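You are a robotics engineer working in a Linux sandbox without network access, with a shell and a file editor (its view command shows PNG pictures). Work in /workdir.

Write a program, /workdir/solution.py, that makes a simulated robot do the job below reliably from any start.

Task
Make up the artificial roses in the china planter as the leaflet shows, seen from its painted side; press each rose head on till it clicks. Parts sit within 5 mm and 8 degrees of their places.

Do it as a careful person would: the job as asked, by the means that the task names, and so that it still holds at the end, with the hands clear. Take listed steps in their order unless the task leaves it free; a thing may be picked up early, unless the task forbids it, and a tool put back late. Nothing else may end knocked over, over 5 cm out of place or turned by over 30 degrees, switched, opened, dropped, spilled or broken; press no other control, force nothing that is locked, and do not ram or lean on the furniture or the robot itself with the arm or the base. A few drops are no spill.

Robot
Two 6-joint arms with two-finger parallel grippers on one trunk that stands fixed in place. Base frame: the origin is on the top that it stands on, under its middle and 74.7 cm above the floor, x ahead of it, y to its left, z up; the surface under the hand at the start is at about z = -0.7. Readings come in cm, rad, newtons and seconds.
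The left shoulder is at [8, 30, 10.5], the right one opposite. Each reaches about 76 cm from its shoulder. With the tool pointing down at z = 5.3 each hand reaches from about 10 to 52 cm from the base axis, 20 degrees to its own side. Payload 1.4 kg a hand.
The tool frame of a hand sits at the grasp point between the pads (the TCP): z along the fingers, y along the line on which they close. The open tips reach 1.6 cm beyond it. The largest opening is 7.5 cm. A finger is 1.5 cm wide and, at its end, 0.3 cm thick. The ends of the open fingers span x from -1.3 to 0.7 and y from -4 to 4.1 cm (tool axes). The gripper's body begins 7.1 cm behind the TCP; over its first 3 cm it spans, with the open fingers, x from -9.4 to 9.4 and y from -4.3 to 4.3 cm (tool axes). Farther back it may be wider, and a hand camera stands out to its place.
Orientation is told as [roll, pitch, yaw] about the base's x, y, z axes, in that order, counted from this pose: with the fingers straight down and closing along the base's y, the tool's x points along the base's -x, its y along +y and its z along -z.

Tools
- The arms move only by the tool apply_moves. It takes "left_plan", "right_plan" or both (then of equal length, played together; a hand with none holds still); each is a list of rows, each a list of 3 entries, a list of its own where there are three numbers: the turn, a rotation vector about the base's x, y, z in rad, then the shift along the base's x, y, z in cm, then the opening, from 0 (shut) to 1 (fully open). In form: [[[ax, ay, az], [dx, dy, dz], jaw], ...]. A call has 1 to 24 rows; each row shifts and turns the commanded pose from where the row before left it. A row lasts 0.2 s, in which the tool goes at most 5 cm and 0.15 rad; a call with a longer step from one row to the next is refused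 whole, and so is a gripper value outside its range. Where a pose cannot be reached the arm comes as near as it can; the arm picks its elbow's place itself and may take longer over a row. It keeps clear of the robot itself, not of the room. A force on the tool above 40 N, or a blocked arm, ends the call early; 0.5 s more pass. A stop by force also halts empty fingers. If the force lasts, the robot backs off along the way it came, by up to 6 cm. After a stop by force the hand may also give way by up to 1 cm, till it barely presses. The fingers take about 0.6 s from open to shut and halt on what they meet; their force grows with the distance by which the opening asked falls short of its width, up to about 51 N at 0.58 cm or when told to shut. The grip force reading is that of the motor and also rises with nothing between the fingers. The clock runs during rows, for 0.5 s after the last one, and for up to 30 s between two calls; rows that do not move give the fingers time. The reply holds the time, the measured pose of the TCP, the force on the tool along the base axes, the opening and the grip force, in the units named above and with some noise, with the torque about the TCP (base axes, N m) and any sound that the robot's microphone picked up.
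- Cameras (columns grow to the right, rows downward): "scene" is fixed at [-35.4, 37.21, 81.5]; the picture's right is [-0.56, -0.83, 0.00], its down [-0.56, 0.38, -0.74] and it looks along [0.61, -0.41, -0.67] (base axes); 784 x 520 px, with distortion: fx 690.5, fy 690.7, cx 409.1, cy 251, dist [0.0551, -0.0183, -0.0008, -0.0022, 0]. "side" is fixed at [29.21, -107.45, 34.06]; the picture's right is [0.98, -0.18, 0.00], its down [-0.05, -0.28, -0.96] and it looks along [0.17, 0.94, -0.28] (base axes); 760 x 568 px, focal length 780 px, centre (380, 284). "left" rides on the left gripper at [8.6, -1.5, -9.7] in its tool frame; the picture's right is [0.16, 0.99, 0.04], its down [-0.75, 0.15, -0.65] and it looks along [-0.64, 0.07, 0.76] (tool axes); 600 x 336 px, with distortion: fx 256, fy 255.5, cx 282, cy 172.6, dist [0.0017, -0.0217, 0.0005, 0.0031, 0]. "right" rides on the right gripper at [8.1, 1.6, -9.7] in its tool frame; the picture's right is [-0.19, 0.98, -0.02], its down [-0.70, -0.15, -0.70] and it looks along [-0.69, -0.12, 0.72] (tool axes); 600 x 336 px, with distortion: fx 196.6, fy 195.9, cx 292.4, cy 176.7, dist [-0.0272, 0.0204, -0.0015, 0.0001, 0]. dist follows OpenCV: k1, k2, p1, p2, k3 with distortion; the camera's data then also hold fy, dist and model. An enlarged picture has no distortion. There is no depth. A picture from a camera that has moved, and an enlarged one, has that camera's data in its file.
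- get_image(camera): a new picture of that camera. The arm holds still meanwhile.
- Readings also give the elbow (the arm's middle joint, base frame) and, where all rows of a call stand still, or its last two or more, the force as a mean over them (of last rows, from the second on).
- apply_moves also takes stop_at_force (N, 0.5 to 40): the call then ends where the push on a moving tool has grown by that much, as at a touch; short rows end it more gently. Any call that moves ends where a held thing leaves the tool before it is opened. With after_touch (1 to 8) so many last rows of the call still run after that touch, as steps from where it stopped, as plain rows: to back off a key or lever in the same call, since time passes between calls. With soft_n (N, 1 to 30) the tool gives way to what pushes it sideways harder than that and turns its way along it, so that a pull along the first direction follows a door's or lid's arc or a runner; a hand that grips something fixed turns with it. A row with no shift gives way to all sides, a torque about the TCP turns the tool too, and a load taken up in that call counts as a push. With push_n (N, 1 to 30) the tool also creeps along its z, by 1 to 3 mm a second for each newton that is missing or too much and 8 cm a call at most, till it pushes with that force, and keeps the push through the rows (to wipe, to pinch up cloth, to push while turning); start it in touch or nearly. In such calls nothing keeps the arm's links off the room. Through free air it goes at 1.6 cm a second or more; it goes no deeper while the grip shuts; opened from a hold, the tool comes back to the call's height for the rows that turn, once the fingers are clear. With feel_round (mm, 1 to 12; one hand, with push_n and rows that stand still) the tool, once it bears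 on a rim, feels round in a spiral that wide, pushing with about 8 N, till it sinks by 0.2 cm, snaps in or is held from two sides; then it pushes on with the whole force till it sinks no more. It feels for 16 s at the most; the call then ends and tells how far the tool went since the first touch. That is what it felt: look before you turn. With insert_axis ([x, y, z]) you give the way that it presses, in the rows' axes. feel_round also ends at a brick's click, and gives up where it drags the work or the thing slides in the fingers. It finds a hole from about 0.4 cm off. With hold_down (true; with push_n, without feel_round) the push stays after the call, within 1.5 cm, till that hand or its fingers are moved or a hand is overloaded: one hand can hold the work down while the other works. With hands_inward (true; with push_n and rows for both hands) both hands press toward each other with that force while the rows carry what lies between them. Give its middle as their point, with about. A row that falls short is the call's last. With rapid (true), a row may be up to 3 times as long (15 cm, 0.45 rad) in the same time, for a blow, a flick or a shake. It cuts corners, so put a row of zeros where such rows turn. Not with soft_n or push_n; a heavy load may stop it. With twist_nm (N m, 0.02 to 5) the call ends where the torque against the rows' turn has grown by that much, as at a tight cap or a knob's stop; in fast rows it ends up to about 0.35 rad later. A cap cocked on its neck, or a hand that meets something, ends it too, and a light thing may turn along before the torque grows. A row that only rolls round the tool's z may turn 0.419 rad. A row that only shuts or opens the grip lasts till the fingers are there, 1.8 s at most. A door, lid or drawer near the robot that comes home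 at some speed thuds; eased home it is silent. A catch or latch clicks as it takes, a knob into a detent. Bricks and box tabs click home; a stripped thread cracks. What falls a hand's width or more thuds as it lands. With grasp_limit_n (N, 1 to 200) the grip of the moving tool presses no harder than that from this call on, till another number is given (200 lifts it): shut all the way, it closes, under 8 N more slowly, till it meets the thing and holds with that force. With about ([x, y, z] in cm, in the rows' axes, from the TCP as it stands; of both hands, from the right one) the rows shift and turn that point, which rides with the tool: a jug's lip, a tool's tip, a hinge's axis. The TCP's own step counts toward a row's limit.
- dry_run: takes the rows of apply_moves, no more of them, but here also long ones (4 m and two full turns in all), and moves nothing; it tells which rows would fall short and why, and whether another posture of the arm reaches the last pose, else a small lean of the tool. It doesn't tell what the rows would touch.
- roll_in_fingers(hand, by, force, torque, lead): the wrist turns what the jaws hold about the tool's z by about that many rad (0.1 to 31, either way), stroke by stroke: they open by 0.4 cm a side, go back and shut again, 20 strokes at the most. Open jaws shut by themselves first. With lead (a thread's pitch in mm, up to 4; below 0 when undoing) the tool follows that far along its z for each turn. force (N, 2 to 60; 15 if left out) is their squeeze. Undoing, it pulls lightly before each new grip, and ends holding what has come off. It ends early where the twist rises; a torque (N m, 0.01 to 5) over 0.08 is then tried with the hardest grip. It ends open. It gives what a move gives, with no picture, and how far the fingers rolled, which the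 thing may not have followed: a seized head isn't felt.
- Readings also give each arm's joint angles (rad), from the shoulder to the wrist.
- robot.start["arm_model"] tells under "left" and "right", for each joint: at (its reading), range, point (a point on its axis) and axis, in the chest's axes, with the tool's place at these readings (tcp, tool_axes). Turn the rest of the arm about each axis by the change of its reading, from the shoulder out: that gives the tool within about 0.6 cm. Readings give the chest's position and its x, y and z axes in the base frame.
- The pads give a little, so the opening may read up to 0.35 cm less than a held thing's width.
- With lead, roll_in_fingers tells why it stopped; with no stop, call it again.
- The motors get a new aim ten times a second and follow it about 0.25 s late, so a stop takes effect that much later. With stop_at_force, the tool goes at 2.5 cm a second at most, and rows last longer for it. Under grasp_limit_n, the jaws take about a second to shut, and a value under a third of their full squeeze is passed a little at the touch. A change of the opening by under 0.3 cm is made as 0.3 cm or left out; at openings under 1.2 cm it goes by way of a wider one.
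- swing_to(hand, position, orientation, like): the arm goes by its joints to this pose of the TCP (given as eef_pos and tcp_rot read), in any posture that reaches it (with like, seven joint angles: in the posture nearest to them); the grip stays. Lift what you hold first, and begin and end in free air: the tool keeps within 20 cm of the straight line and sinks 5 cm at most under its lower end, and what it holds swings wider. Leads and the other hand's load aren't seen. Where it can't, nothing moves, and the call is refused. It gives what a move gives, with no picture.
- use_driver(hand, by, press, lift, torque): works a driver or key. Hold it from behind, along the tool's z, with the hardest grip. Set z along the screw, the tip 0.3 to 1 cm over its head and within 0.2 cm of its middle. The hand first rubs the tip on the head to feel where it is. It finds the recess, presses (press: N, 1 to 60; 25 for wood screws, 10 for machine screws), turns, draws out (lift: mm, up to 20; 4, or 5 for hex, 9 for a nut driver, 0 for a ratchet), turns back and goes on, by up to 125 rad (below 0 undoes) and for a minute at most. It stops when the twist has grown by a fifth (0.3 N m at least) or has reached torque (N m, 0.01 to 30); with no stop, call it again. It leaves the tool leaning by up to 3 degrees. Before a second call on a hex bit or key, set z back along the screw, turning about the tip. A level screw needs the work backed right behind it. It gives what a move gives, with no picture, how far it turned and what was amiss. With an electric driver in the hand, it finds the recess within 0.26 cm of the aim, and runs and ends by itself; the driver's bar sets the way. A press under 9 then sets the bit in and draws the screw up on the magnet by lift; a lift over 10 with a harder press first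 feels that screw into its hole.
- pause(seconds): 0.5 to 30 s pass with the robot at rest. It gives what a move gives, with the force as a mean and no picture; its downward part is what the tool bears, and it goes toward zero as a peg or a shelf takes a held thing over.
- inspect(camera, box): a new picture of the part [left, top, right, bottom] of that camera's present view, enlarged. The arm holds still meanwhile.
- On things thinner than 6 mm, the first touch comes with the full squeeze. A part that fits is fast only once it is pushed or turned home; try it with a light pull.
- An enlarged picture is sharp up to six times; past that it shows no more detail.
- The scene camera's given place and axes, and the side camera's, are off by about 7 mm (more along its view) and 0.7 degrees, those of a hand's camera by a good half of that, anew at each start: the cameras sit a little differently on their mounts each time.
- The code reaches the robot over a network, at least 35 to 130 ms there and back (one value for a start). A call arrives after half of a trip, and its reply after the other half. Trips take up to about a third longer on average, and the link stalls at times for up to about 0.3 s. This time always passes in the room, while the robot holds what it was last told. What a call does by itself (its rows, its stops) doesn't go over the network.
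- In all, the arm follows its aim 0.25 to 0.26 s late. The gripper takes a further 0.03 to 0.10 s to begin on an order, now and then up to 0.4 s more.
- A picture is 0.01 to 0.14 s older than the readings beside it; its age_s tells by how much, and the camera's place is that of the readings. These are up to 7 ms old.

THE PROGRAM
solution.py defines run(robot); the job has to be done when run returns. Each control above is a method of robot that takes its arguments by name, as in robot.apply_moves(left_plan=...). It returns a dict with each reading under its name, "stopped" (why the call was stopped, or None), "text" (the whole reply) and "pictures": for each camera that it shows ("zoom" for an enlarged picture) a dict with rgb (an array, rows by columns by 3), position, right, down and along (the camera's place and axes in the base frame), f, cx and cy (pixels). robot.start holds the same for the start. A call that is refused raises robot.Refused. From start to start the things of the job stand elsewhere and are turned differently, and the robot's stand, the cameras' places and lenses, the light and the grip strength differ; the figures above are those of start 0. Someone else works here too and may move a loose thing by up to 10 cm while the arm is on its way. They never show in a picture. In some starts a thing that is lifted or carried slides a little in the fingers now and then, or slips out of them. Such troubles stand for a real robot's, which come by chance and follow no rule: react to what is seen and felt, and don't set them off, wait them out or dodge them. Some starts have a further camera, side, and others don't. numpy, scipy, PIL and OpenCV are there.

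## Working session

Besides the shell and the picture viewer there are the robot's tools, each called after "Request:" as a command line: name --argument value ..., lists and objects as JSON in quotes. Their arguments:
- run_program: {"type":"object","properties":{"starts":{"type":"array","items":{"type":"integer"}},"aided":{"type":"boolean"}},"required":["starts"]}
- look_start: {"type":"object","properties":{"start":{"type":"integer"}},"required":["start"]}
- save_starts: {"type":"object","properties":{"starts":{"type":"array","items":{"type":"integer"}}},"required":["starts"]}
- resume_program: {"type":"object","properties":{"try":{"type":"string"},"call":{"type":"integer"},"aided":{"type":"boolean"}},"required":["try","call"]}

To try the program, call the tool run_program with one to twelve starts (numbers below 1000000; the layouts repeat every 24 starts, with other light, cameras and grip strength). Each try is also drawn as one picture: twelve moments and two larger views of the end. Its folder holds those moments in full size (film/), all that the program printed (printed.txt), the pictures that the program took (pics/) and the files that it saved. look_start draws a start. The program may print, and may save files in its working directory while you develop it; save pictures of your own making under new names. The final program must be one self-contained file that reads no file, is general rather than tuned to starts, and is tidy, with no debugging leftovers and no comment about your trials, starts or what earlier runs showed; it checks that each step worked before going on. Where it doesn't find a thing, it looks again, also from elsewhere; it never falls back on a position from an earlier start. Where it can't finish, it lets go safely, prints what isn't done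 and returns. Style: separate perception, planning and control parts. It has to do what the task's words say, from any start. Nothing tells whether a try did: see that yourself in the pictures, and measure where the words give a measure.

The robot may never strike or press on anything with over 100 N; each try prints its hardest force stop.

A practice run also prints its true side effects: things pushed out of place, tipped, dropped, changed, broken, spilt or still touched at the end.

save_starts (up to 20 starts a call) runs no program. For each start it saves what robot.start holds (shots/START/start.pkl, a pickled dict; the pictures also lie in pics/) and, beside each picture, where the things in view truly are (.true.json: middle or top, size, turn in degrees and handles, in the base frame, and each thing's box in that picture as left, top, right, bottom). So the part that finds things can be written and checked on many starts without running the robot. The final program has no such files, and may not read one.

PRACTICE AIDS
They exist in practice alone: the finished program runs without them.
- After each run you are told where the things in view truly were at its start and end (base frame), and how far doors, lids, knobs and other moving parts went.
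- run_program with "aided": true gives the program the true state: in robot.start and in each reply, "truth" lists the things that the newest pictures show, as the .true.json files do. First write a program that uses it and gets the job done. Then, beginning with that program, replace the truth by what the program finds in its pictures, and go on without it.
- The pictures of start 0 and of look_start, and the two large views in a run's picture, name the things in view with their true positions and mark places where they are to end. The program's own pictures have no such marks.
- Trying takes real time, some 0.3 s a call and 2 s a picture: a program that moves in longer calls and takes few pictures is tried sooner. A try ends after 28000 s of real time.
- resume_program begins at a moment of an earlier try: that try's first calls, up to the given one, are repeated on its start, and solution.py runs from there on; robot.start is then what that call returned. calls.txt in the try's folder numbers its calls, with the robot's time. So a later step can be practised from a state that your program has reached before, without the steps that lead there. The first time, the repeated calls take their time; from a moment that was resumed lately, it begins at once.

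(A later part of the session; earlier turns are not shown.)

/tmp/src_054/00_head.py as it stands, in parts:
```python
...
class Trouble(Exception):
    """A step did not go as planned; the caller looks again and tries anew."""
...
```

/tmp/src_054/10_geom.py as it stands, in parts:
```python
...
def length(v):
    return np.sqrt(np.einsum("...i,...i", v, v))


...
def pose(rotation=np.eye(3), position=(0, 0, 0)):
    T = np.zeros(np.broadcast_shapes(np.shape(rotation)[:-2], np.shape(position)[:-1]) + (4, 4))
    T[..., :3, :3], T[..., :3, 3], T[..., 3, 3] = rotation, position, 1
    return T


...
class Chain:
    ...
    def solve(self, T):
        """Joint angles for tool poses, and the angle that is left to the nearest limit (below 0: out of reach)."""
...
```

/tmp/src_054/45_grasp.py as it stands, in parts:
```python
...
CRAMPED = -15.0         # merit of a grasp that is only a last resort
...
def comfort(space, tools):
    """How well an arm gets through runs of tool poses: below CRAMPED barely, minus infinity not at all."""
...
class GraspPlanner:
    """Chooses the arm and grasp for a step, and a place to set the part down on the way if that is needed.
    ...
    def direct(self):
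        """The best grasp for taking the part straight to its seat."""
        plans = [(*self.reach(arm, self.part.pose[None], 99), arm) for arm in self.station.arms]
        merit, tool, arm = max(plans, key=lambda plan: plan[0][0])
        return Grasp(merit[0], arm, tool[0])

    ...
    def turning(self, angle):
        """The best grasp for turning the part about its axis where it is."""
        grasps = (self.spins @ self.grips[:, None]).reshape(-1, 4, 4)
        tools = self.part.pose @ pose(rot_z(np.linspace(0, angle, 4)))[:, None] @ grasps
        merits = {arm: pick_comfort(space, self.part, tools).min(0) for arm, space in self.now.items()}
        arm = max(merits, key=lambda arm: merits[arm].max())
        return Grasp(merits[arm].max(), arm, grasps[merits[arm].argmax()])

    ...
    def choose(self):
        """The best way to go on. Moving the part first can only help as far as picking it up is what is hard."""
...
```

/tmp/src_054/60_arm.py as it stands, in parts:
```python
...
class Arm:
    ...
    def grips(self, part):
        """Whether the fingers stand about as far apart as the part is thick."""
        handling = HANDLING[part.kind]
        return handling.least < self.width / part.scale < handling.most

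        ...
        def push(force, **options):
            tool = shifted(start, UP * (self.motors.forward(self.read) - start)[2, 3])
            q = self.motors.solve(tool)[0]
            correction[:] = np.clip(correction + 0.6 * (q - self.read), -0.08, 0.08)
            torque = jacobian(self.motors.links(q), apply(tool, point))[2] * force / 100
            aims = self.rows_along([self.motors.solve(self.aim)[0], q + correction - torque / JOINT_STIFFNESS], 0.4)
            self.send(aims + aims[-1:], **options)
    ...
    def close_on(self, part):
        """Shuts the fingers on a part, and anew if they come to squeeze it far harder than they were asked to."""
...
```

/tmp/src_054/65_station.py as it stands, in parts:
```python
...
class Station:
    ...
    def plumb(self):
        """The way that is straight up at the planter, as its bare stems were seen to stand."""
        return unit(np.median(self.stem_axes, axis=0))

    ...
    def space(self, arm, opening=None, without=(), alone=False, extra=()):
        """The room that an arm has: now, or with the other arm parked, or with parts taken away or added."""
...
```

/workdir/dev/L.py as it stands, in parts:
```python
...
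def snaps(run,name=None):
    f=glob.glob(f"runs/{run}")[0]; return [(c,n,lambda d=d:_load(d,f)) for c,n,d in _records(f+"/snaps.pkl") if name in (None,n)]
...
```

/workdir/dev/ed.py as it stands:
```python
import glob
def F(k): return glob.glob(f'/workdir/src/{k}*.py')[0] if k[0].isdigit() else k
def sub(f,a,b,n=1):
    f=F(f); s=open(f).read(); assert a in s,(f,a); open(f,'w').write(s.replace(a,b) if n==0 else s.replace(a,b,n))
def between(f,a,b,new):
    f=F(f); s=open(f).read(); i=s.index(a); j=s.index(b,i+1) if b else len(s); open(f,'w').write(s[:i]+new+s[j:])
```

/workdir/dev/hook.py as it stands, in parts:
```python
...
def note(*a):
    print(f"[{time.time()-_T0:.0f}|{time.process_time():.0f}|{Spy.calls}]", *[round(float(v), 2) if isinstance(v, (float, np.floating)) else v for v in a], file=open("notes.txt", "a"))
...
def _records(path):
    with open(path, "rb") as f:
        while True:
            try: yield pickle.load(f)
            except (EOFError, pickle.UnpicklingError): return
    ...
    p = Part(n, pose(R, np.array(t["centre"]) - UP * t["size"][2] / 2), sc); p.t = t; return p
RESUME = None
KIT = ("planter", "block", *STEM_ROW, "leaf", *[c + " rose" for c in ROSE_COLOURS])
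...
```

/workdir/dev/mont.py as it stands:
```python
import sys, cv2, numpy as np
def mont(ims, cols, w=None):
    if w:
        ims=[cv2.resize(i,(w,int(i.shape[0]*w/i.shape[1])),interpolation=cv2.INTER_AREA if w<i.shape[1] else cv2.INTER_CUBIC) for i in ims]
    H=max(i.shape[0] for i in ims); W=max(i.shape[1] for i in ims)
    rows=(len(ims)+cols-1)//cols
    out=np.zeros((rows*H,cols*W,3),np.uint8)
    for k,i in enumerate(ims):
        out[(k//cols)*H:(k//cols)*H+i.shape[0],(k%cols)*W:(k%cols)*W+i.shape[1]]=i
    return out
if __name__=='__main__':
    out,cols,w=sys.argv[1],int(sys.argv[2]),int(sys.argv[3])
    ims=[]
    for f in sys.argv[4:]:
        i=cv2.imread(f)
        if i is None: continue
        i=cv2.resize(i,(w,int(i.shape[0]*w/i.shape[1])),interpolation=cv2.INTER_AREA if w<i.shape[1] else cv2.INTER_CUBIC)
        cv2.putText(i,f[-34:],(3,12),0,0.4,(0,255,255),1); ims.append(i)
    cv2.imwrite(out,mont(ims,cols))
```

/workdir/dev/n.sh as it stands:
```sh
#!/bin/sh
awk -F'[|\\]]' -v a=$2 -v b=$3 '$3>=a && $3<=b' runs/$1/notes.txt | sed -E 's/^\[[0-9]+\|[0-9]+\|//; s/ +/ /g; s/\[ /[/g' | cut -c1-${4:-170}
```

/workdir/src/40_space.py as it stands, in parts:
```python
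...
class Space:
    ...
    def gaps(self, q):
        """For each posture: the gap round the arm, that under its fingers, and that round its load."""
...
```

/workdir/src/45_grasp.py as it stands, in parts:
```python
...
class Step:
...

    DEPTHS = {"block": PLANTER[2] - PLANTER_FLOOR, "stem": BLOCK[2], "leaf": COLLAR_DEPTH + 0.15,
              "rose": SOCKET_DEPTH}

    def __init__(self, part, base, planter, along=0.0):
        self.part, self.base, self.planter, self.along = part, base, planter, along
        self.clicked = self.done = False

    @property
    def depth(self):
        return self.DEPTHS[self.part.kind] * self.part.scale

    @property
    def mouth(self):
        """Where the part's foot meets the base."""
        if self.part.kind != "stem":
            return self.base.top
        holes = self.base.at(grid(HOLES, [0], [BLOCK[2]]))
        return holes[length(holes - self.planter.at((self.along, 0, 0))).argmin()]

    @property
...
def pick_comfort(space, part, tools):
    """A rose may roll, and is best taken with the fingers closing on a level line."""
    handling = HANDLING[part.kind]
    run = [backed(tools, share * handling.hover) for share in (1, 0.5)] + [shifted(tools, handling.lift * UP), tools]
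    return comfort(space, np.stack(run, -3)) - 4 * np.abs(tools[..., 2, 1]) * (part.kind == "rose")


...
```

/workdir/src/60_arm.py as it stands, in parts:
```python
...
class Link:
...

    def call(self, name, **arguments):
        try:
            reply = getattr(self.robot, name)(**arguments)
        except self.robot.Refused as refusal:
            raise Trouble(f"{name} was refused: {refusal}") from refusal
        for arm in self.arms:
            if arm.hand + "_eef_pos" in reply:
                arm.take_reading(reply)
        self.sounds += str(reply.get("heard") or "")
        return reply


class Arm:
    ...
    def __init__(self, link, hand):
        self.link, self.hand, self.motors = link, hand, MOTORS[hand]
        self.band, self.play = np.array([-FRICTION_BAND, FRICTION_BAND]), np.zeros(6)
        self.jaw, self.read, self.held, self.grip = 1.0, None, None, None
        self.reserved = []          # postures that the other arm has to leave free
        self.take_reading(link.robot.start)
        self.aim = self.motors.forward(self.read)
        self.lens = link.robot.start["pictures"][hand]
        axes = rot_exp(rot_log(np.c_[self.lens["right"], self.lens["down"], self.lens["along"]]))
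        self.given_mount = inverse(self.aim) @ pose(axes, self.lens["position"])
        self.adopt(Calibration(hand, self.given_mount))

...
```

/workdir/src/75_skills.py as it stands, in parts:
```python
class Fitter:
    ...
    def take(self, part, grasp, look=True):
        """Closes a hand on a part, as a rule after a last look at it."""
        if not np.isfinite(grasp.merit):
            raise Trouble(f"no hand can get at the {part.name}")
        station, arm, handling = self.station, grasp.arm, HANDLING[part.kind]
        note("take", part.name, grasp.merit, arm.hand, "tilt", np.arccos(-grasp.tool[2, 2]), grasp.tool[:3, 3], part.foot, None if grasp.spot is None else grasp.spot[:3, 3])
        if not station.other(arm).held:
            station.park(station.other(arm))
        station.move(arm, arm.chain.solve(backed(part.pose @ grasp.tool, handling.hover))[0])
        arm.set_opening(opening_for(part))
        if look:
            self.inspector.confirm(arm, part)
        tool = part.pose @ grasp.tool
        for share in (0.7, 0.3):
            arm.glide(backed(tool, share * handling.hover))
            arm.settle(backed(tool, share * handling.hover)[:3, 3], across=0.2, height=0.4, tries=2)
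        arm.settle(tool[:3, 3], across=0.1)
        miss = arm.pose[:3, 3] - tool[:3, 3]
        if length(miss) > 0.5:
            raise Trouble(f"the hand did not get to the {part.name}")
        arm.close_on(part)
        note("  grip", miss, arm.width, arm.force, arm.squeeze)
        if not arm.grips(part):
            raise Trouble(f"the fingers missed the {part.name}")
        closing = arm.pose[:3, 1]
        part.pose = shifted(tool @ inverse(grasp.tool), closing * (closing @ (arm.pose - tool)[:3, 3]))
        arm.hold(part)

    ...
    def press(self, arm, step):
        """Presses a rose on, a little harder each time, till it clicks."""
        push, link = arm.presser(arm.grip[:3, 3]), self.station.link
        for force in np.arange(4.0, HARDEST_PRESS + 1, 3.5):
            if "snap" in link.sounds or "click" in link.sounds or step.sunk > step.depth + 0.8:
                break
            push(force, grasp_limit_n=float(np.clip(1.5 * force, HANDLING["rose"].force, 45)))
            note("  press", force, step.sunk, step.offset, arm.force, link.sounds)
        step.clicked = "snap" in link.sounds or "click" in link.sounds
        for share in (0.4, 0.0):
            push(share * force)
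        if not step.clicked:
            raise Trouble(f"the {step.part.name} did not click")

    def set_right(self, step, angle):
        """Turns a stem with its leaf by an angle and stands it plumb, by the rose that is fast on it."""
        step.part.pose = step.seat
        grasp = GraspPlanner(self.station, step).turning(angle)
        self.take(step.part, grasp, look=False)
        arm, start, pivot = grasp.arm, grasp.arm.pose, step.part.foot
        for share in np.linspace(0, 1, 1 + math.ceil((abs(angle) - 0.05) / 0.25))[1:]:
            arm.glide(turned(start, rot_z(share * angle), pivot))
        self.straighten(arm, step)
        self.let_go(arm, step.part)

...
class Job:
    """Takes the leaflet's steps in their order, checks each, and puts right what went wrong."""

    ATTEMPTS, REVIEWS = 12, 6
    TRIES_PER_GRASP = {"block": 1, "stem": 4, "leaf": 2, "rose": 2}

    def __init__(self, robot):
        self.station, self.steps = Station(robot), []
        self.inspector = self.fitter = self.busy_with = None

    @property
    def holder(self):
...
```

```bash
cd /workdir && python3 - <<'E'
import sys; sys.path.insert(0,'dev')
from ed import *
sub('75','''            if "snap" in link.sounds or "click" in link.sounds or step.sunk > step.depth + 0.8:''','''            if link.clicked or step.sunk > step.depth + 0.8:''')
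sub('75','''        step.clicked = "snap" in link.sounds or "click" in link.sounds
        for share in (0.4, 0.0):
            push(share * force)
''','''        for share in (0.4, 0.0):
            push(share * force)
        step.clicked = link.clicked
''')
sub('60','''    def call(self, name, **arguments):''','''    @property
    def clicked(self):
        return "click" in self.sounds or "snap" in self.sounds

    def call(self, name, **arguments):''')
E
dev/n.sh 055_start207 840 1125 170 | grep -v -E "enter|press|sink|joint" 
```

```text
849] straight [-0.02 0.01 -0.17] 0.8 [-0.8 -1. -0.1]
852] !! apply_moves None snap
856] back [-0.13 -0.27 -0. ]
859] straight [0.05 0.1 0.06] 1.11 [0.3 0.6 -0.8]
864] place pink rose 1.15 0.92 [40.69 0.59 16.45] [-0.03 -0.01 1. ]
864] check pink rose offset 0.11 high -0.06 twist 0.0 True
864] take yellow rose -0.92 right tilt 0.6 [-0.27 -0.07 2.71] [46.18 -39.17 1.42] None
868] place yellow rose 1.15 0.77 [45.86 -38.99 1.46] [0.04 0.06 1. ]
868] confirm [0.19 0.25 -0.18]
873] grip [0.03 0.06 -0.09] 3.88 [1.2 -0.3 -0.1] 15.8
875] carry -0.63 [0.43 0.2 1.44 1. -0.3 -0.47]
876] !! apply_moves stopped in row 8 (right hand): the held thing left the tool; the commanded pose is now the measured one thud
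878] TROUBLE the yellow rose slipped out of the fingers
887] place yellow rose 0.05 0.0 [53.91 -29.77 20.02] [-0.38 -0.04 0.92]
906] yellow rose [0.63, 0.01, 0.0] [0.98]
906] yellow rose [0.61, 0.03, 0.0] [0.88]
906] yellow rose [0.59, 0.01, 0.0] [0.84]
910] place yellow rose 1.25 0.92 [59.74 -39.39 4.11] [0.06 0.03 -1. ]
910] take yellow rose -11.3 right tilt 2.54 [-0.49 0.13 -0.42] [59.74 -39.39 4.11] [27.29 -3.64 33.79]
913] place yellow rose 1.48 0.9 [59.19 -39.45 4.27] [0.06 0.02 -1. ]
913] confirm [0.34 0.06 -0.45]
924] grip [-0.01 0.07 0.02] 0.92 [0.6 -0.1 1. ] 26.5
931] place yellow rose 0.97 0.76 [27.37 -3.48 33.68] [-0.18 0.98 -0.03]
931] take yellow rose -5.0 left tilt 0.3 [0.15 -0. 2.78] [27.37 -3.48 33.68] None
934] place yellow rose 0.89 0.85 [27.51 -3.78 33.7 ] [-0.2 0.98 -0.03]
934] confirm [0.1 0.05 0.31]
941] grip [-0.01 0.03 -0.04] 3.74 [1.5 1.1 0.8] 16.8
944] carry -0.45 [-1.2 0.56 1.47 0.82 0.07 0.13]
961] place yellow rose 0.82 0.66 [22.43 -10.45 0.35] [-0. 0.05 1. ]
961] take yellow rose -0.87 right tilt 0.6 [-0.27 0.07 2.71] [22.43 -10.45 0.35] None
966] place yellow rose 1.16 0.86 [22.54 -10.71 0.35] [0. 0.06 1. ]
966] confirm [0.21 -0.13 -0.13]
971] grip [0.04 0.05 0.1 ] 3.84 [1.7 1.2 0.2] 15.4
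973] carry -0.59 [0.47 0.15 1.5 0.94 -0.15 -0.2 ]
987] straight [0.03 -0.03 0. ] 0.39 [1.7 0.8 1.2]
990] !! apply_moves None snap
994] back [-0.19 -0.19 -0. ]
996] straight [0.05 0.04 0.06] 1.08 [-0.5 -0.2 -0.3]
1001] place yellow rose 1.21 0.77 [39.9 -10.19 16.45] [-0.02 -0.01 1. ]
1001] check yellow rose offset 0.16 high -0.02 twist 0.0 True
1001] take white rose -16.12 right tilt 1.8 [-0.42 -0.24 2.19] [24.6 -32.98 3.29] [20.71 -16.63 4.01]
1005] place white rose 0.65 0.89 [24.72 -33.16 3.27] [0.92 0.36 -0.16]
1005] confirm [-0.06 -0.15 0.01]
1012] grip [0.04 -0.01 0.1 ] 3.82 [-0.6 -0.5 -0.9] 15.0
1014] carry -1.19 [1.22 0.3 2.12 1.13 0.35 -0.73]
1030] place white rose 1.0 0.81 [20.89 -16.5 0.82] [-0.4 0.57 0.72]
1030] take white rose -1.12 right tilt 0.6 [0.24 -0.14 2.71] [20.89 -16.5 0.82] None
1033] place white rose 1.28 0.89 [20.93 -16.49 0.86] [-0.39 0.57 0.72]
1033] confirm [0.02 -0.05 -0.03]
1039] grip [-0.02 -0.1 0.02] 3.82 [-0.1 0.3 0.3] 16.0
1041] carry -0.68 [0.59 0.31 1.15 1.1 -0.08 -0.1 ]
1061] straight [0.03 -0.02 -0.02] 0.66 [-1.3 -0.7 -1.3]
1063] !! apply_moves None snap
1067] back [-0.35 0.15 -0. ]
1070] straight [0.1 -0. 0.01] 1.08 [1.1 -0.3 0.8]
1075] place white rose 1.24 0.97 [40.29 -4.63 20.06] [-0.06 0.03 1. ]
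1075] check white rose offset 0.08 high 0.03 twist 0.0 True
1079] place medium stem 1.46 [0.89 0.88] 0.85 [40.88 0.68 1.52] [-0. -0. 1.]
1079] place leaf 1.32 [0.8 0.88] 0.72 [40.8 0.62 11.48] [0.02 0.01 1. ]
1079] askew medium stem -4.95 twist -1.1 lean [0. -2.] 0.89
1083] place medium stem 1.57 [0.84 0.87] 0.85 [40.12 -9.96 1.48] [-0.03 -0.02 1. ]
1083] place leaf 1.26 [0.78 0.78] 0.74 [39.81 -10.1 11.54] [-0.03 -0.01 1. ]
1083] askew medium stem 4.95 twist -0.09 lean [-28. -17.] 0.96
1087] place long stem 1.65 [0.88 0.9 ] 0.83 [40.41 -4.56 1.41] [-0. -0. 1.]
1087] place leaf 1.21 [0.68 0.72] 0.7 [40.31 -4.63 15.2 ] [-0. 0.01 1. ]
1087] askew long stem 0.0 twist -0.01 lean [0. -5.] 0.91
1087] TROUBLE no hand can get at the pink rose
1089] take yellow rose -0.56 right tilt 0.83 [0.32 -0.18 2.64] [39.66 -10.2 16.46] None
1096] grip [-0.1 0.02 -0.08] 4.98 [-1.4 -0.6 0.6] 16.1
1099] back [0.35 0.13 0.01]
1099] straight [-0.03 -0.04 0.04] 1.03 [-1.3 -0.3 -0.9]
1106] place medium stem 1.52 [0.93 0.85] 0.91 [40.97 0.68 1.52] [-0.01 0. 1. ]
1106] place leaf 1.36 [0.81 0.86] 0.71 [40.85 0.7 11.5 ] [0. 0. 1.]
1106] askew medium stem -4.95 twist -1.11 lean [-4. 1.] 0.95
1111] place medium stem 1.35 [0.89 0.77] 0.95 [40.16 -9.85 1.48] [0.01 0.01 1. ]
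1111] place leaf 1.29 [0.82 0.81] 0.71 [40.19 -9.74 11.62] [0.02 0.02 1. ]
1111] askew medium stem 4.95 twist 0.0 lean [12. 11.] 0.88
1115] place long stem 1.64 [0.89 0.88] 0.77 [40.54 -4.53 1.41] [-0.01 0. 1. ]
1115] place leaf 1.33 [0.69 0.83] 0.7 [40.33 -4.53 15.1 ] [-0.01 0. 1. ]
1115] askew long stem 0.0 twist 0.01 lean [-9. 0.] 0.85
1115] TROUBLE no hand can get at the pink rose
1121] place medium stem 1.56 [0.81 0.91] 0.85 [41.01 0.71 1.52] [-0.01 0. 1. ]
1121] place leaf 1.31 [0.85 0.86] 0.75 [40.88 0.73 11.51] [0.01 0.01 1. ]
1121] askew medium stem -4.95 twist -1.11 lean [-6. 1.] 0.9
1125] place medium stem 1.53 [0.83 0.87] 0.89 [39.92 -10.01 1.48] [0.02 0.01 1. ]
1125] place leaf 1.27 [0.83 0.84] 0.71 [40.03 -9.86 11.58] [0.02 0.02 1. ]
1125] askew medium stem 4.95 twist -0.01 lean [19. 14.] 0.95
```

```bash
cd /workdir && cat > /tmp/t.py <<'E'
exec(open('dev/L.py').read())
c,n,l=snaps('055_start207','finish')[0]
job=l()[0]
leaf=[s for s in job.steps if s.part.kind=='leaf'][0]
print(leaf.twist)
rose=next(s for s in job.steps if s.base is leaf.base and s.clicked)
rose.part.pose=rose.seat
for a in (1.1,0.8,0.55,0.4,0.28,0.15,0,-0.3,-0.6):
    g=GraspPlanner(job.station,rose).turning(a); print(a,g.merit,g.arm.hand,np.arccos(-g.tool[2,2]))
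E
python3 /tmp/t.py
```

```text
-1.1117353511318817
1.1 -inf left 0.45000000000000007
0.8 -17.756413545309332 left 1.2
0.55 -0.7580027272198011 left 0.9999999999999999
0.4 -0.6426425035635739 left 0.8250000000000002
0.28 -0.6426425035635739 left 0.8250000000000002
0.15 -0.5860101470196937 left 0.9999999999999999
0 -0.5362959956383019 left 0.9999999999999999
-0.3 -0.6983318034073133 left 0.8250000000000002
-0.6 -0.8291488537197604 left 0.8250000000000002
```

```bash
cd /workdir && python3 - <<'E'
import sys; sys.path.insert(0,'dev')
from ed import *
sub('75','''        """Turns a stem with its leaf by an angle and stands it plumb, by the rose that is fast on it."""
        step.part.pose = step.seat
        grasp = GraspPlanner(self.station, step).turning(angle)
''','''        """Takes a stem by the rose that is fast on it, turns it by as much of an angle as it can, and stands it plumb."""
        step.part.pose = step.seat
        planner = GraspPlanner(self.station, step)
        while (grasp := planner.turning(angle)).merit < CRAMPED and abs(angle) > 0.25:
            angle *= 0.6
''')
sub('75','ATTEMPTS, REVIEWS = 12, 6','ATTEMPTS, REVIEWS = 12, 8')
E
dev/n.sh 055_start200 270 330 170; echo ...; dev/n.sh 055_start200 545 760 170 | grep -v -E "enter|press|sink|joint"
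```

```text
273] place long stem 1.62 [0.86 0.88] 0.78 [28.95 5.21 0.16] [0.01 -0. 1. ]
273] check long stem offset 0.19 high -0.06 twist 0.0 True
273] take leaf -5.51 left tilt 0.74 [-0.23 0.56 2.06] [69.7 32.74 -1.51] [26.09 26.64 -0.84]
278] place leaf 1.72 [0.91] 0.93 [69.47 33.04 -1.31] [0.01 0. 1. ]
278] confirm [-0.23 0.25 -0.25]
287] TROUBLE the hand did not get to the leaf
296] place leaf 1.39 [0.91 0.89] 0.72 [69.59 33.17 -0.79] [0.02 0.02 1. ]
296] take medium stem -1.28 left tilt 0.49 [-0.05 0.18 12.27] [49.19 22.97 -0.78] None
299] place medium stem 1.87 [0.85] 0.86 [49.12 23.1 -0.77] [0. 0.01 1. ]
299] confirm [0.07 0.1 -0.06]
305] grip [0.01 -0.03 0.02] 0.4 [-1.7 0. 1. ] 19.2
307] carry -0.83 [-0.61 0. 1.87 0.82 0.2 0.36]
311] joint 1 [0.94 0.92 0.91 0.94] [0.83, 1.0] rel [-0.27 0.14 2.55] tilt [0.01 0.02] [-0. 0.02] twist 0.0 slip [-0.02 0.05 -0.26] cross 0.94
317] joint 0 [0.91 0.93 0.9 0.92] [0.83, 1.0] rel [0.03 -0.05 0.46] tilt [-0. 0.02] [-0.01 0.02] twist 0.0 slip [-0.02 0.01 0.01] cross 0.94
319] enter [-0.02 -0.01] -0.25
320] enter [0.2 -0.18] 0.07
321] MISS 0.06 0.31 [-0.5 -0.6 3.9]
325] joint 0 [0.91 0.93 0.9 0.92] [0.79, 1.0] rel [-0.04 0.01 0.45] tilt [-0.01 0.02] [-0.01 0.02] twist 0.0 slip [0.02 -0. -0.03] cross 0.93
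326] enter [0.01 -0.03] -0.28
327] enter [-0.16 0.11] 0.76
329] sink 1.68 1.84 0.14 [2.4 -1.1 1.6]
330] sink 2.65 2.72 0.14 [2.6 -1.8 1.4]
...
548] straight [0.03 -0.03 0. ] 4.89 [-0.1 0.5 1.3]
553] place leaf 1.4 [0.86 0.84] 0.91 [27. 1.1 9.1] [0. 0.02 1. ]
553] check leaf offset 0.03 high -0.05 twist -0.01 True
553] take leaf -17.54 left tilt 0.89 [-0.38 0.59 1.96] [69.59 33.17 -0.79] [21.3 19.01 -0.69]
558] place leaf 1.62 [0.88] 0.92 [70.09 32.66 -1.4 ] [0.02 0.02 1. ]
558] confirm [0.53 -0.34 0.69]
564] grip [0.06 -0. 0.06] 0.06 [-2.5 0.1 -0.1] 0.0
564] TROUBLE the fingers missed the leaf
573] place leaf 1.86 [0.94 0.95] 0.91 [70.47 32.26 -1.16] [0.01 0.01 1. ]
573] take leaf -35.16 left tilt 0.89 [-0.38 0.59 1.96] [70.47 32.26 -1.16] [49.02 42.63 -0.84]
576] place leaf 1.75 [0.89] 0.92 [70.65 32.26 -1.48] [0.01 0.01 1. ]
576] confirm [0.13 0.06 0.34]
582] grip [-0.04 0.03 -0.02] 1.06 [-1.5 0.2 -0.5] 3.7
584] carry -33.83 [0.48 0.45 1.99 -0.03 0.55 -0.09]
598] place leaf 1.46 [0.84 0.92] 0.64 [48.96 42.11 -1.05] [-0.14 0.61 0.78]
598] take leaf -1.33 left tilt 0.5 [-0.42 -0.09 1.95] [48.96 42.11 -1.05] None
601] place leaf 1.81 [0.85] 0.92 [49.06 42.16 -1.09] [-0.14 0.61 0.78]
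601] confirm [-0.09 -0.02 0.08]
605] TROUBLE the hand did not get to the leaf
614] place leaf 1.6 [0.93 0.93] 0.68 [48.96 42.18 -1.02] [-0.14 0.61 0.78]
620] place planter 1.65 [0.89 0.72] 0.32 [29.26 5.26 -0.84] [-0. 0. 1.]
643] planter [0.16, 0.14, 0.14] [0.79, 0.57, 0.45]
647] place planter 1.73 [0.95 0.77] 0.73 [29.09 5.24 -0.75] [0. 0. 1.]
647] take leaf -1.34 left tilt 0.5 [-0.42 -0.09 1.95] [48.96 42.18 -1.02] None
651] place leaf 1.83 [0.91] 0.93 [49.02 42.17 -1.1 ] [-0.14 0.61 0.78]
651] confirm [-0.01 -0.01 0.09]
655] TROUBLE the hand did not get to the leaf
664] place leaf 1.83 [0.93 0.95] 0.9 [48.93 42.11 -1.01] [-0.13 0.61 0.78]
664] take leaf -1.27 left tilt 0.5 [-0.42 -0.09 1.95] [48.93 42.11 -1.01] None
667] place leaf 1.81 [0.88] 0.92 [48.95 42.16 -1.09] [-0.13 0.61 0.78]
667] confirm [-0.04 0.05 0.06]
672] TROUBLE the hand did not get to the leaf
681] place leaf 1.85 [0.9 0.88] 0.9 [48.86 42.14 -1. ] [-0.13 0.6 0.79]
685] place planter 1.82 [0.92 0.7 ] 0.94 [29.03 5.26 -0.7 ] [-0. 0. 1.]
685] take leaf -1.3 left tilt 0.5 [-0.42 -0.09 1.95] [48.86 42.14 -1. ] None
689] place leaf 1.8 [0.88] 0.92 [48.92 42.15 -1.1 ] [-0.13 0.61 0.79]
689] confirm [-0.04 0.02 0.11]
693] TROUBLE the hand did not get to the leaf
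702] place leaf 1.63 [0.91 0.93] 0.69 [49.01 42.16 -1.04] [-0.14 0.61 0.78]
702] take leaf -1.35 left tilt 0.5 [-0.4 -0.17 1.95] [49.01 42.16 -1.04] None
705] place leaf 1.79 [0.9] 0.93 [48.98 42.18 -1.08] [-0.14 0.61 0.78]
705] confirm [-0.01 0.05 0.02]
711] TROUBLE the hand did not get to the leaf
720] place leaf 1.48 [0.86 0.88] 0.55 [49.03 42.2 -1.09] [-0.14 0.61 0.78]
724] place planter 1.73 [0.91 0.8 ] 0.8 [29.13 5.19 -0.72] [-0. 0. 1.]
724] take leaf -1.32 left tilt 0.5 [-0.42 -0.09 1.95] [49.03 42.2 -1.09] None
728] place leaf 1.81 [0.88] 0.93 [49.01 42.17 -1.08] [-0.14 0.61 0.78]
728] confirm [0.04 -0.01 -0. ]
738] grip [0.28 0.11 0.27] 1.04 [-1.4 -0.1 0.9] 3.6
740] carry -0.68 [-0.84 0.03 1.77 0.89 -0.23 -0.49]
```

```bash
cd /workdir && cat > /tmp/t.py <<'E'
exec(open('dev/L.py').read())
for r in _records('runs/055_start200/calls.pkl'):
    if 650<=r[0]<=656 and r[1]=='apply_moves':
        print(r[0],len(r[2]['left_plan']),np.sum([x[1] for x in r[2]['left_plan']],0),r[3]['left_eef_pos'],r[3]['left_wrist_force'],r[3]['left_joint angles'], r[3]['left_gripper_width'])
for c,n,l in snaps('055_start200','fetch'):
    if c==647:
        job,step=l()
        pl=GraspPlanner(job.station,step); g=pl.direct(); T=step.part.pose@g.tool
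        print(job.station.floor,pl.now[g.arm].floor,T, g.merit)
        q=g.arm.chain.solve(T)[0]
        print(pl.now[g.arm].gaps(q[None]))
E
python3 /tmp/t.py; cat src/12_body.py; sed -n 1,110p src/40_space.py; R=3 python3 dev/show.py 055_start200:651 
```

```text
650 3 [0. 0. 0.] [46.98, 43.6, 4.58] [-0.8, 0.6, 0.2] [-0.531, 0.545, 0.0, 1.536, 0.777, 1.121, 0.461] 2.5
652 5 [ 0.7  -0.51 -1.37] [47.6, 43.12, 3.25] [-0.6, -0.5, 0.5] [-0.517, 0.579, 0.0, 1.541, 0.742, 1.115, 0.478] 2.5
653 5 [ 0.68 -0.28 -1.47] [48.37, 42.63, 1.99] [-0.4, 1.2, 0.9] [-0.499, 0.607, 0.0, 1.548, 0.695, 1.115, 0.49] 2.5
654 3 [ 1.07 -0.12 -0.75] [48.6, 42.56, 1.75] [-7.1, 0.1, 5.4] [-0.496, 0.63, 0.0, 1.522, 0.714, 1.117, 0.503] 2.52
655 3 [-0.44 -0.45 -1.12] [48.56, 42.54, 1.7] [-5.2, 4.2, 12.3] [-0.496, 0.621, 0.0, 1.539, 0.696, 1.117, 0.508] 2.48
-0.8443059286343085 -1.3222316227560154 [[-0.58 -0.66  0.48 48.36]
 [-0.81  0.53 -0.26 43.13]
 [-0.09 -0.54 -0.84  0.64]
 [ 0.    0.    0.    1.  ]] -1.3438228810368282
(array([2.54]), array([-0.21]), array([inf]))


# ---- The robot's shape: balls (x, y, z, radius) on its links, and the fingers as wedges ----

UPPER_ARM_BALLS = np.linspace([0, 0, 0, 4.8], [0, 0, 26.4, 4.8], 6)
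FOREARM_BALLS = np.linspace([-5.8, 0, 1.4, 4.8], [0, 0, 25.2, 4.5], 6)
WRIST_BALLS = np.array([[-7, 0, 7.4, 5.2], [0, 0, 3.5, 4.0]])
PALM_BALLS = np.vstack([np.linspace([-4.4, 0, -17, 3.8], [-4.4, 0, -10, 3.8], 3), [[-8.3, 0, -9.8, 2.1]],
                        grid([-8, -4.4, -0.8], [-2.9, 0, 2.9], [-6.9], [2.2])])
FINGER_BALLS = np.array([[0.4, 0.1, 1.3, 0.32], [-0.4, 0.1, 1.3, 0.32], [0.3, 0.2, 0.4, 0.42],
                         [-1.2, 0.2, 0.4, 0.42], [0.1, 0.4, -0.9, 0.6], [-1.2, 0.4, -0.9, 0.6],
                         [-2.4, 0.4, -0.9, 0.6], [-0.1, 0.7, -2.4, 0.85], [-2, 0.7, -2.4, 0.85],
                         [-3.8, 0.7, -2.4, 0.85], [-0.5, 1.3, -4.2, 1.4], [-3, 1.3, -4.2, 1.4],
                         [-5.6, 1.3, -4.4, 1.4], [-1, 1.5, -6, 1.7], [-4.4, 1.5, -6, 1.7], [-8, 1.5, -6, 1.7]])
FINGER_SIDES = [[0, -1, 0, 0.1], [1, 0, 0, 0.85], [-1, 0, 1, 2.4]]         # inside: n . p <= d
FINGER_WEDGES = np.array([FINGER_SIDES + [[0, 0, 1, 1.75], [0, 0, -1, 1.6], [0, 1, 0.19, 0.7]],
                          FINGER_SIDES + [[0, 0, 1, -1.6], [0, 0, -1, 7.0], [0, 1, 0.46, 0.3]]])
MAST = ((5.0, 6.0), (3.9, 9.5), (2.5, 99.0))                                # radius, top
STAND_BALLS = np.vstack([np.linspace([0, 0, 10, 2.5], [0, 0, 70, 2.5], 16), [[0, 0, 3, 6.5]],
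                         grid([6], [-30, 30], [3, 8], [5]), grid([6], [-37, -23, 23, 37], [0], [4.5])])


def arm_balls(links, opening, mount):
    """Centres and radii of the balls that cover an arm; those of the two fingers come last."""
    camera = np.r_[apply(mount, (0, 0, -1.1)), 2.0]
    stalk = np.linspace([0, 0.5 * camera[1], -12.3, 1.2], camera - [1.8, 0, 0.4, 0.8], 4)
    finger = FINGER_BALLS + [0, opening / 2, 0, 0]
    groups = ((1, UPPER_ARM_BALLS), (2, FOREARM_BALLS), (3, WRIST_BALLS),
              (6, np.vstack([PALM_BALLS, camera, stalk, finger, finger * [1, -1, 1, 1]])))
    return (np.concatenate([apply(links[link], balls[:, :3]) for link, balls in groups], -2),
            np.concatenate([balls[:, 3] for _, balls in groups]))


def finger_wedges(tool, opening):
    """Bounding planes of both fingers, in the frame in which the tool's pose is given."""
    wedges = []
    for side in (1, -1):
        normals = (FINGER_WEDGES[..., :3] * [1, side, 1]) @ tool[:3, :3].T
        reach = FINGER_WEDGES[..., 3] + normals @ apply(tool, (0, side * opening / 2, 0))
        wedges.extend(np.concatenate([normals, reach[..., None]], -1))
    return wedges


def solid_wedge(solid, margin=0.0):
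    place, half, _ = solid
    normals = np.vstack([place[:3, :3].T, -place[:3, :3].T])
    return np.c_[normals, np.tile(half, 2) + margin + normals @ place[:3, 3]]


def first_hit(eyes, rays, balls=None, wedges=()):
    """How far each unit ray gets from its eye before it meets a ball or a wedge."""
    eyes, reach = np.atleast_2d(eyes), np.full(len(rays), np.inf)
    if balls is not None and len(balls):
        along = rays @ balls[:, :3].T - (rays * eyes).sum(1, keepdims=True)
        inside = balls[:, 3] ** 2 - cdist(eyes, balls[:, :3], "sqeuclidean") + along ** 2
        entry = along - np.sqrt(np.maximum(inside, 0))
        reach = np.where((inside > 0) & (entry > 1.5), entry, np.inf).min(1)
    for planes in wedges:
        rate = planes[:, :3] @ rays.T + 1e-12
        crossing = (planes[:, 3:] - planes[:, :3] @ eyes.T) / rate
        entry, leave = np.where(rate < 0, crossing, 0).max(0), np.where(rate > 0, crossing, np.inf).min(0)
        reach = np.where(entry < leave, np.minimum(reach, entry), reach)
    return reach


# =============================================================================================
# Planning
# =============================================================================================

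FINGER_COUNT = 2 * len(FINGER_BALLS)
LINK_COUNT = len(UPPER_ARM_BALLS) + len(FOREARM_BALLS)
JOINT_LEVER = np.array([45.0, 40.0, 35.0, 25.0, 20.0, 14.0])     # cm that the hand travels for a rad
TRAVEL_MARGIN = 2.5


class Space:
    """The room that one arm has: solids, a floor, the rest of the robot, and what the hand carries."""

    def __init__(self, arm, solids, floor, others, opening, load=None):
        self.chain, self.mount, self.floor, self.others = arm.chain, arm.mount, floor, others
        self.opening, self.load = opening, np.zeros((0, 4)) if load is None else load
        frames = inverse(np.array([place for place, _, _ in solids]))
        self.axes = np.float32(frames[:, :3, :3].transpose(2, 1, 0).reshape(3, -1))
        self.origins = np.float32(frames[:, :3, 3].T.ravel())
        self.halves = np.float32([half for _, half, _ in solids]).T.ravel()
        self.radii = np.float32([radius for _, _, radius in solids])

    def distance(self, points):
        """Distance from points to the nearest solid."""
        beyond = np.abs(np.float32(points.reshape(-1, 3)) @ self.axes + self.origins) - self.halves
        beyond = np.maximum(beyond, 0).reshape(len(beyond), 3, -1) ** 2
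        return (np.sqrt(beyond[:, 0] + beyond[:, 1] + beyond[:, 2]) - self.radii).min(1).reshape(points.shape[:-1])

    def gaps(self, q):
        """For each posture: the gap round the arm, that under its fingers, and that round its load."""
        links = self.chain.links(q)
        centres, radii = arm_balls(links, self.opening, self.mount)
        gap, height = self.distance(centres) - radii, centres[..., 2] - radii - self.floor
        height[:, :len(UPPER_ARM_BALLS)] = gap[:, :2] = np.inf
        gap = np.minimum(gap, self.robot_gap(centres, radii, LINK_COUNT))
        arm = np.minimum(gap.min(1), height[:, :-FINGER_COUNT].min(1) - BOARD_HEIGHT)
        load = np.full(len(q), np.inf)
        if len(self.load):
            points, radii = apply(links[-1], self.load[:, :3]), self.load[:, 3]
            both = np.concatenate([centres[:, :LINK_COUNT], points], 1)
            own = self.robot_gap(both, np.r_[np.zeros(LINK_COUNT), radii], LINK_COUNT)[:, LINK_COUNT:]
            above = points[..., 2] - self.floor - BOARD_HEIGHT
            load = np.minimum(np.minimum(self.distance(points), above) - radii, own).min(1)
        return arm, height[:, -FINGER_COUNT:].min(1), load

    def robot_gap(self, centres, radii, first):
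        """Gap to the mast and the other arm and, from ball number first on, to this arm's foot and upper arm."""
        out, up = length(centres[..., :2]), centres[..., 2]
        gap = np.min([np.hypot(np.maximum(out - radius, 0), np.maximum(up - top, 0)) for radius, top in MAST], axis=0)
        if len(self.others):
            apart = cdist(centres.reshape(-1, 3), self.others[:, :3]) - self.others[:, 3] - 1.0
            gap = np.minimum(gap, apart.min(1).reshape(gap.shape))
        hand = centres[:, first:]
        foot = length(np.maximum(np.abs(hand - self.chain.foot * [1, 1, 0]) - [2.2, 9.0, 3.5], 0)) - 3.0
        shoulder, bone = centres[:, :1], centres[:, len(UPPER_ARM_BALLS) - 1, None] - centres[:, :1]
        along = np.clip(((hand - shoulder) * bone).sum(-1, keepdims=True) / UPPER_ARM ** 2, 0, 1)
        gap[:, first:] = np.minimum(gap[:, first:], np.minimum(foot, length(hand - shoulder - along * bone) - 4.6))
        return gap - radii

    def clearance(self, q):
        arm, under, load = self.gaps(np.atleast_2d(q))
        return np.min([arm, under - BOARD_HEIGHT, load], axis=0)


def travel(a, b):
    return length((a - b) * JOINT_LEVER)


def plan_path(space, start, goal):
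    """Joint waypoints from start to goal that keep clear, by less than the usual margin if need be, or None."""
    paths = (search_path(space, start, goal, share * TRAVEL_MARGIN) for share in (1, 1, 1, 0.8, 0.8, 0.6, 0.6))
    return next(filter(None, paths), None)


def search_path(space, start, goal, margin):
    """Looks for a path through random postures. The margin that it keeps tapers off at tight ends."""
    ends = np.array([start, goal])
    tools, tight = space.chain.forward(ends), np.minimum(space.clearance(ends), margin)

    def fits(q):
        away = np.stack([travel(q, start), travel(q, goal)], 1)
        needed = np.minimum((tight - 0.25 + 0.13 * np.maximum(away - 2, 0)).min(1), margin)
        return (space.clearance(q) >= needed) & (space.chain.is_usual(q, -0.05) | (away.min(1) < 5))

    def passes(a, b):
        q = np.linspace(a, b, 3 + int(travel(a, b) / 1.5))
        return fits(q[2::5]).all() and fits(q).all()

    if passes(start, goal):
        return [goal]
    nodes, verdicts = ends, {}
    for count in (12, 40, 120):
        shifts = RANDOM.normal([0, 0, 7], [5, 5, 5], (count, 2, 3)) * RANDOM.uniform(0.3, 1.5, (count, 2, 1))
        raised = space.chain.solve(shifted(tools, shifts))[0].reshape(-1, 6)
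        between = start + RANDOM.uniform(-0.1, 1.1, (2 * count, 1)) * (goal - start)
        between += RANDOM.normal([0, -0.45, 0, 0, 0, 0], [0.15, 0.35, 0.3, 0.3, 0.2, 0.2], between.shape)
        fresh = np.clip(np.vstack([raised, between]), space.chain.low + 0.1, space.chain.high - 0.06)
        fresh = fresh[space.chain.is_usual(fresh, 0.05)]
        nodes = np.vstack([nodes, fresh[fits(fresh)]])
        costs = travel(nodes[:, None], nodes[None]) + 10.0
        for (i, j), good in verdicts.items():
            costs[i, j] = costs[j, i] = costs[i, j] * good
        for _ in range(100 + 8 * count):
            before, route = dijkstra(costs, indices=0, return_predecessors=True)[1], [1]
            if before[1] < 0:
                break
            while route[0] != 0:
                route.insert(0, before[route[0]])
  place leaf 1.83 [0.9] 0.93 [49.02 42.17 -1.1 ] [-0.14  0.61  0.78]
```

View /tmp/m.png

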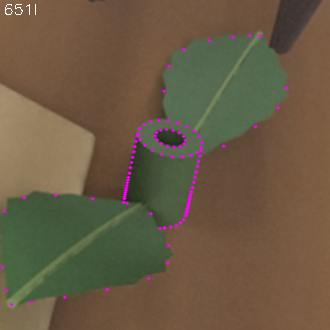

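```bash
cd /workdir && python3 - <<'E'
import sys; sys.path.insert(0,'dev')
from ed import *
sub('60','''        self.reserved = []          # postures that the other arm has to leave free
''','''        self.reserved = []          # postures that the other arm has to leave free
        self.failures = []          # poses of the tool in which it did not get hold of a part
''')
sub('40','''        self.chain, self.mount, self.floor, self.others = arm.chain, arm.mount, floor, others
''','''        self.chain, self.mount, self.failures = arm.chain, arm.mount, arm.failures
        self.floor, self.others = floor, others
''')
sub('45','''    """A rose may roll, and is best taken with the fingers closing on a level line."""''','''    """A rose may roll, and is best taken with the fingers closing on a level line. What has failed is avoided."""''')
sub('45','''    return comfort(space, np.stack(run, -3)) - 4 * np.abs(tools[..., 2, 1]) * (part.kind == "rose")
''','''    merit = comfort(space, np.stack(run, -3)) - 4 * np.abs(tools[..., 2, 1]) * (part.kind == "rose")
    for failure in space.failures:
        near = length((tools - failure)[..., :3, 3]) < 1.5
        merit -= 2.0 * (near & (np.abs(tools[..., :3, 1] @ failure[:3, 1]) > 0.95))
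    return merit
''')
sub('75','''        miss = arm.pose[:3, 3] - tool[:3, 3]
        if length(miss) > 0.5:
            raise Trouble(f"the hand did not get to the {part.name}")
        arm.close_on(part)
        note("  grip", miss, arm.width, arm.force, arm.squeeze)
        if not arm.grips(part):
            raise Trouble(f"the fingers missed the {part.name}")
''','''        arrived = length((arm.pose - tool)[:3, 3]) < 0.5
        if arrived:
            arm.close_on(part)
        note("  grip", (arm.pose - tool)[:3, 3], arm.width, arm.force, arm.squeeze)
        if not (arrived and arm.grips(part)):
            arm.failures.append(tool)
            raise Trouble(f"the fingers {'missed' if arrived else 'did not get to'} the {part.name}")
''')
E
grep -n "^_snap\|^def _load" dev/hook.py; sed -i 's/^RESUME = None/Arm.failures = []\nRESUME = None/' dev/hook.py
cat > /tmp/t.py <<'E'
exec(open('dev/L.py').read())
for c,n,l in snaps('055_start200','fetch'):
    if c==647:
        job,step=l()
        for a in job.station.arms: a.failures=[]
        for k in range(4):
            g=GraspPlanner(job.station,step).choose(); T=step.part.pose@g.tool
            print(g.merit,g.arm.hand,T[:3,1],T[:3,2],g.spot is not None); g.arm.failures.append(T)
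E
python3 /tmp/t.py; dev/n.sh 055_start201 425 560 170
```

```text
38:def _load(data, folder, robot=None):
-1.3438228810368282 left [-0.66  0.53 -0.54] [ 0.48 -0.26 -0.84] False
-1.8284470641901551 left [-0.89  0.26 -0.37] [ 0.36 -0.09 -0.93] False
-2.4575320850210147 left [-0.52  0.79 -0.34] [ 0.4  -0.13 -0.91] True
-2.527123093070648 left [-0.04  0.92 -0.4 ] [ 0.47 -0.33 -0.82] True
425] sink 6.12 6.13 0.04 [-0.1 -0.4 0.7]
427] joint 0 [0.86 0.93 0.84 0.96] [0.94, 0.83] rel [0.04 0.01 -6.32] tilt [-0.01 -0. ] [-0.01 0. ] twist 0.0 slip [0.17 0.03 0.09] cross 0.3
432] place medium stem 1.62 [0.81 0.92] 0.87 [47.94 13.67 0.58] [-0.01 -0. 1. ]
432] check medium stem offset 0.17 high -0.2 twist 0.0 True
432] take short stem -0.73 left tilt 0.49 [-0.09 0.16 10.99] [48.85 42.53 0.36] None
436] place short stem 1.88 [0.89] 0.79 [48.79 42.39 0.34] [-0. 0. 1.]
436] confirm [0.11 -0.1 -0.04]
440] grip [0.02 0.04 0.02] 0.42 [-0.8 0.4 0.3] 22.6
442] carry -0.58 [-0.02 0.32 1.57 0.77 -0.02 -0.04]
447] joint 1 [0.73 0.86 0.9 0.92] [0.01, 1.0] rel [1.67 0.9 0.51] tilt [-0.02 -0.03] [-0.01 0. ] twist 0.0 slip [-0.77 0.26 1.75] cross 0.95
452] joint 0 [0.58 0.23 0.78 0.89] [0.17, 1.0] rel [0.09 -0.06 0.34] tilt [0.04 0.01] [-0.01 0. ] twist 0.0 slip [-0.08 0.04 0.05] cross 0.94
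452] joint 1 [0.66 0.86 0.72 0.9 ] [0.0, 1.0] rel [1.48 0.21 -0.42] tilt [-0. 0.02] [-0.01 0. ] twist 0.0 slip [-1.01 0.3 1.43] cross 0.94
460] joint 0 [0.67 0.28 0.78 0.92] [0.17, 1.0] rel [0.12 -0.04 0.34] tilt [0.01 0.02] [-0.01 0. ] twist 0.0 slip [-0.05 -0. 0.15] cross 0.93
460] joint 1 [0.81 0.57 0.73 0.92] [0.12, 1.0] rel [1.61 0.22 -0.43] tilt [-0.07 0. ] [-0.01 0.01] twist 0.0 slip [-1.05 0.24 1.57] cross 0.93
467] joint 0 [0.8 0.26 0.75 0.92] [0.14, 1.0] rel [0.17 0.14 0.24] tilt [0.01 0.01] [-0.01 0.01] twist 0.0 slip [-0.01 0.02 0.12] cross 0.94
467] joint 1 [0.67 0.86 0.77 0.92] [0.94, 1.0] rel [1.54 0.42 -0.51] tilt [-0.01 -0. ] [-0.01 0.01] twist 0.0 slip [-1.01 0.28 1.41] cross 0.94
472] joint 0 [0.68 0.2 0.75 0.92] [0.17, 0.97] rel [0.11 -0.03 0.32] tilt [0.02 0.01] [-0.01 0.01] twist 0.0 slip [-0.15 0.01 0.06] cross 0.93
472] joint 1 [0.63 0.85 0.67 0.92] [0.97, 0.96] rel [1.49 0.22 -0.36] tilt [-0.01 0.01] [-0.01 0.01] twist 0.0 slip [-1.19 0.27 1.3 ] cross 0.93
472] TROUBLE the short stem could not be brought over the block
475] carry -1.45 [-0.05 0.17 1.53 1.06 -0. -0.08]
481] joint 1 [0.59 0.85 0.67 0.92] [0.98, 0.89] rel [2.22 0.56 1.21] tilt [-0.02 -0.02] [-0.01 0.01] twist 0.0 slip [-1.42 0.36 1.67] cross 0.9
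485] joint 0 [0.62 0.21 0.77 0.93] [0.12, 0.89] rel [-0.01 0.08 0.27] tilt [-0.01 0.02] [-0.01 0.01] twist 0.0 slip [0.01 -0.02 0. ] cross 0.9
485] joint 1 [0.57 0.39 0.73 0.93] [0.98, 0.89] rel [2. -0.29 -0.24] tilt [-0.06 0.02] [-0.01 0.01] twist 0.0 slip [-1.67 -0.42 1.24] cross 0.9
485] TROUBLE a straight move of the left arm is out of reach
492] place planter 1.57 [0.94 0.89] 0.74 [47.86 18.84 -0.41] [-0. 0. 1.]
492] carry -inf [0.09 1.03 0.24 2.17 0.12 2.69]
492] TROUBLE the short stem cannot be placed as it is held
494] carry -inf [0.09 1.03 0.24 2.17 0.12 2.69]
494] TROUBLE the short stem cannot be placed as it is held
496] carry -0.86 [-0.49 0.25 1.9 0.6 0.88 -1.48]
506] !! apply_moves None thud
512] place short stem 0.18 [0.28 0.2 ] 0.0 [29.2 -15.7 0.95] [0.34 0.87 0.36]
532] short stem [0.08, 0.04, 0.03] [0.12]
532] short stem [0.46, 0.3, 0.26] [1.2, 0.51]
532] short stem [0.46, 0.22, 0.22] [1.11]
536] place short stem 1.64 [0.87 0.74] 0.7 [23.82 -8.15 0.11] [0.37 0.93 -0. ]
541] place planter 1.84 [0.9 0.89] 0.86 [47.79 18.76 -0.13] [-0. 0. 1.]
541] take short stem -0.81 left tilt 0.62 [-0.12 0.2 9.73] [50.3 55.01 0.34] None
545] place short stem 1.82 [0.92] 0.78 [50.2 55.19 0.32] [-0. -0. 1.]
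545] confirm [0.03 0.2 -0. ]
551] grip [0.1 -0.05 0.11] 0.47 [-1.2 -0.4 0.4] 23.9
553] carry -0.65 [0.06 0.26 1.71 0.62 0.32 0.46]
558] joint 1 [0.89 0.88 0.92 0.92] [0.73, 1.0] rel [0.35 0.59 2.09] tilt [-0.01 0. ] [-0.01 0.01] twist 0.0 slip [0.08 -0.03 0. ] cross 1.0
```

```bash
cd /workdir && cat dev/show.py; R=3 python3 dev/show.py 055_start201:447 055_start201:452 055_start201:467
```

```text
exec(open('dev/L.py').read())
def crop(v,P,r,size=330):
    c=v.project(P[None])[0]; k=size/(2*r*v.pixels_per_cm(P)); M=np.array([[k,0,size/2-k*c[0]],[0,k,size/2-k*c[1]]])
    w=View(dict(rgb=cv2.warpAffine(v.rgb,M,(size,size),flags=cv2.INTER_CUBIC),f=v.f*k,cx=k*v.centre[0]+M[0,2]+.5,cy=k*v.centre[1]+M[1,2]+.5),v.camera,v.hand,v.balls,v.wedges)
    w.rgb=np.uint8(255*(w.rgb/255.)**.7); return w
def show(run,calls,r=None,size=330):
    ims=[]
    for c,n,get in snaps(run):
        if c not in calls or n not in('fit','fit_joint'): continue
        a=get(); I=a[0]; n=='fit_joint' and a[1].hold(a[2].part); [getattr(I,n)(*a[1:]) for _ in range(int(os.environ.get('N',1)))]
        parts,views,P=([a[1]],a[2],a[1].middle) if n=='fit' else ([a[2].part,a[2].base],a[3],a[2].part.foot+.5*UP)
        for v in views:
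            w=crop(v,P,r or (2.2 if n!='fit' else length(parts[0].extent()-P).max()+2.5),size); im=w.rgb.copy(); w.centre=w.centre+DRIFT.get(v.camera.tobytes(),0)*w.pixels_per_cm(P)
            for p,col in zip(parts,((255,0,255),(255,255,0))):
                Q=p.at(p.shape.edges(p.local(w.eye))[0]); Q=Q[w.shows(Q,0,I.station.wedges())]
                for u in w.project(Q): cv2.circle(im,tuple(int(k) for k in np.round(u*8)),8,col,-1,cv2.LINE_AA,3)
                if p.kind=='rose': cv2.polylines(im,[cv2.convexHull(w.project(p.at(revolved(*PETALS))).astype(np.int32))],True,col,1)
            im=np.ascontiguousarray(im[::-1,::-1]) if w.camera[2,1]>0 else im
            cv2.putText(im,f'{c}{v.hand[0]}',(3,14),0,.5,(255,255,255),1); ims.append(im)
    return ims
if __name__=='__main__':
    ims=[]; r=float(os.environ.get('R',0)); size=int(os.environ.get('S',330))
    for arg in sys.argv[1:]:
        run,cs=arg.split(':'); ims+=show(run,[int(c) for c in cs.split(',')],r,size)
    save(ims,min(1320//size,len(ims)))
  joint 1 [0.7  0.84 0.9  0.92] [1.0, 1.0] rel [1.67 0.92 1.13] tilt [-0.03 -0.05] [-0.01  0.  ] twist 0.0 slip [-1.08  0.28  1.2 ] cross 0.95
  joint 0 [0.58 0.23 0.78 0.89] [0.17, 1.0] rel [ 0.09 -0.06  0.34] tilt [0.04 0.01] [-0.01  0.  ] twist 0.0 slip [-0.08  0.04  0.05] cross 0.94
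  joint 1 [0.72 0.86 0.7  0.9 ] [0.0, 1.0] rel [ 1.49  0.22 -0.45] tilt [-0.    0.02] [-0.01  0.  ] twist 0.0 slip [-1.    0.3   1.46] cross 0.94
  joint 1 [0.74 0.86 0.72 0.9 ] [0.0, 1.0] rel [ 1.48  0.21 -0.47] tilt [-0.    0.02] [-0.01  0.  ] twist 0.0 slip [-0.91  0.26  1.43] cross 0.94
  joint 0 [0.8  0.26 0.75 0.92] [0.14, 1.0] rel [0.17 0.14 0.24] tilt [0.01 0.01] [-0.01  0.01] twist 0.0 slip [-0.01  0.02  0.12] cross 0.94
  joint 1 [0.69 0.86 0.77 0.92] [0.94, 1.0] rel [ 1.54  0.42 -0.54] tilt [-0.01 -0.  ] [-0.01  0.01] twist 0.0 slip [-1.    0.27  1.44] cross 0.94
  joint 1 [0.69 0.86 0.77 0.92] [0.95, 1.0] rel [ 1.54  0.42 -0.57] tilt [-0.01 -0.  ] [-0.01  0.01] twist 0.0 slip [-0.97  0.25  1.34] cross 0.94
```

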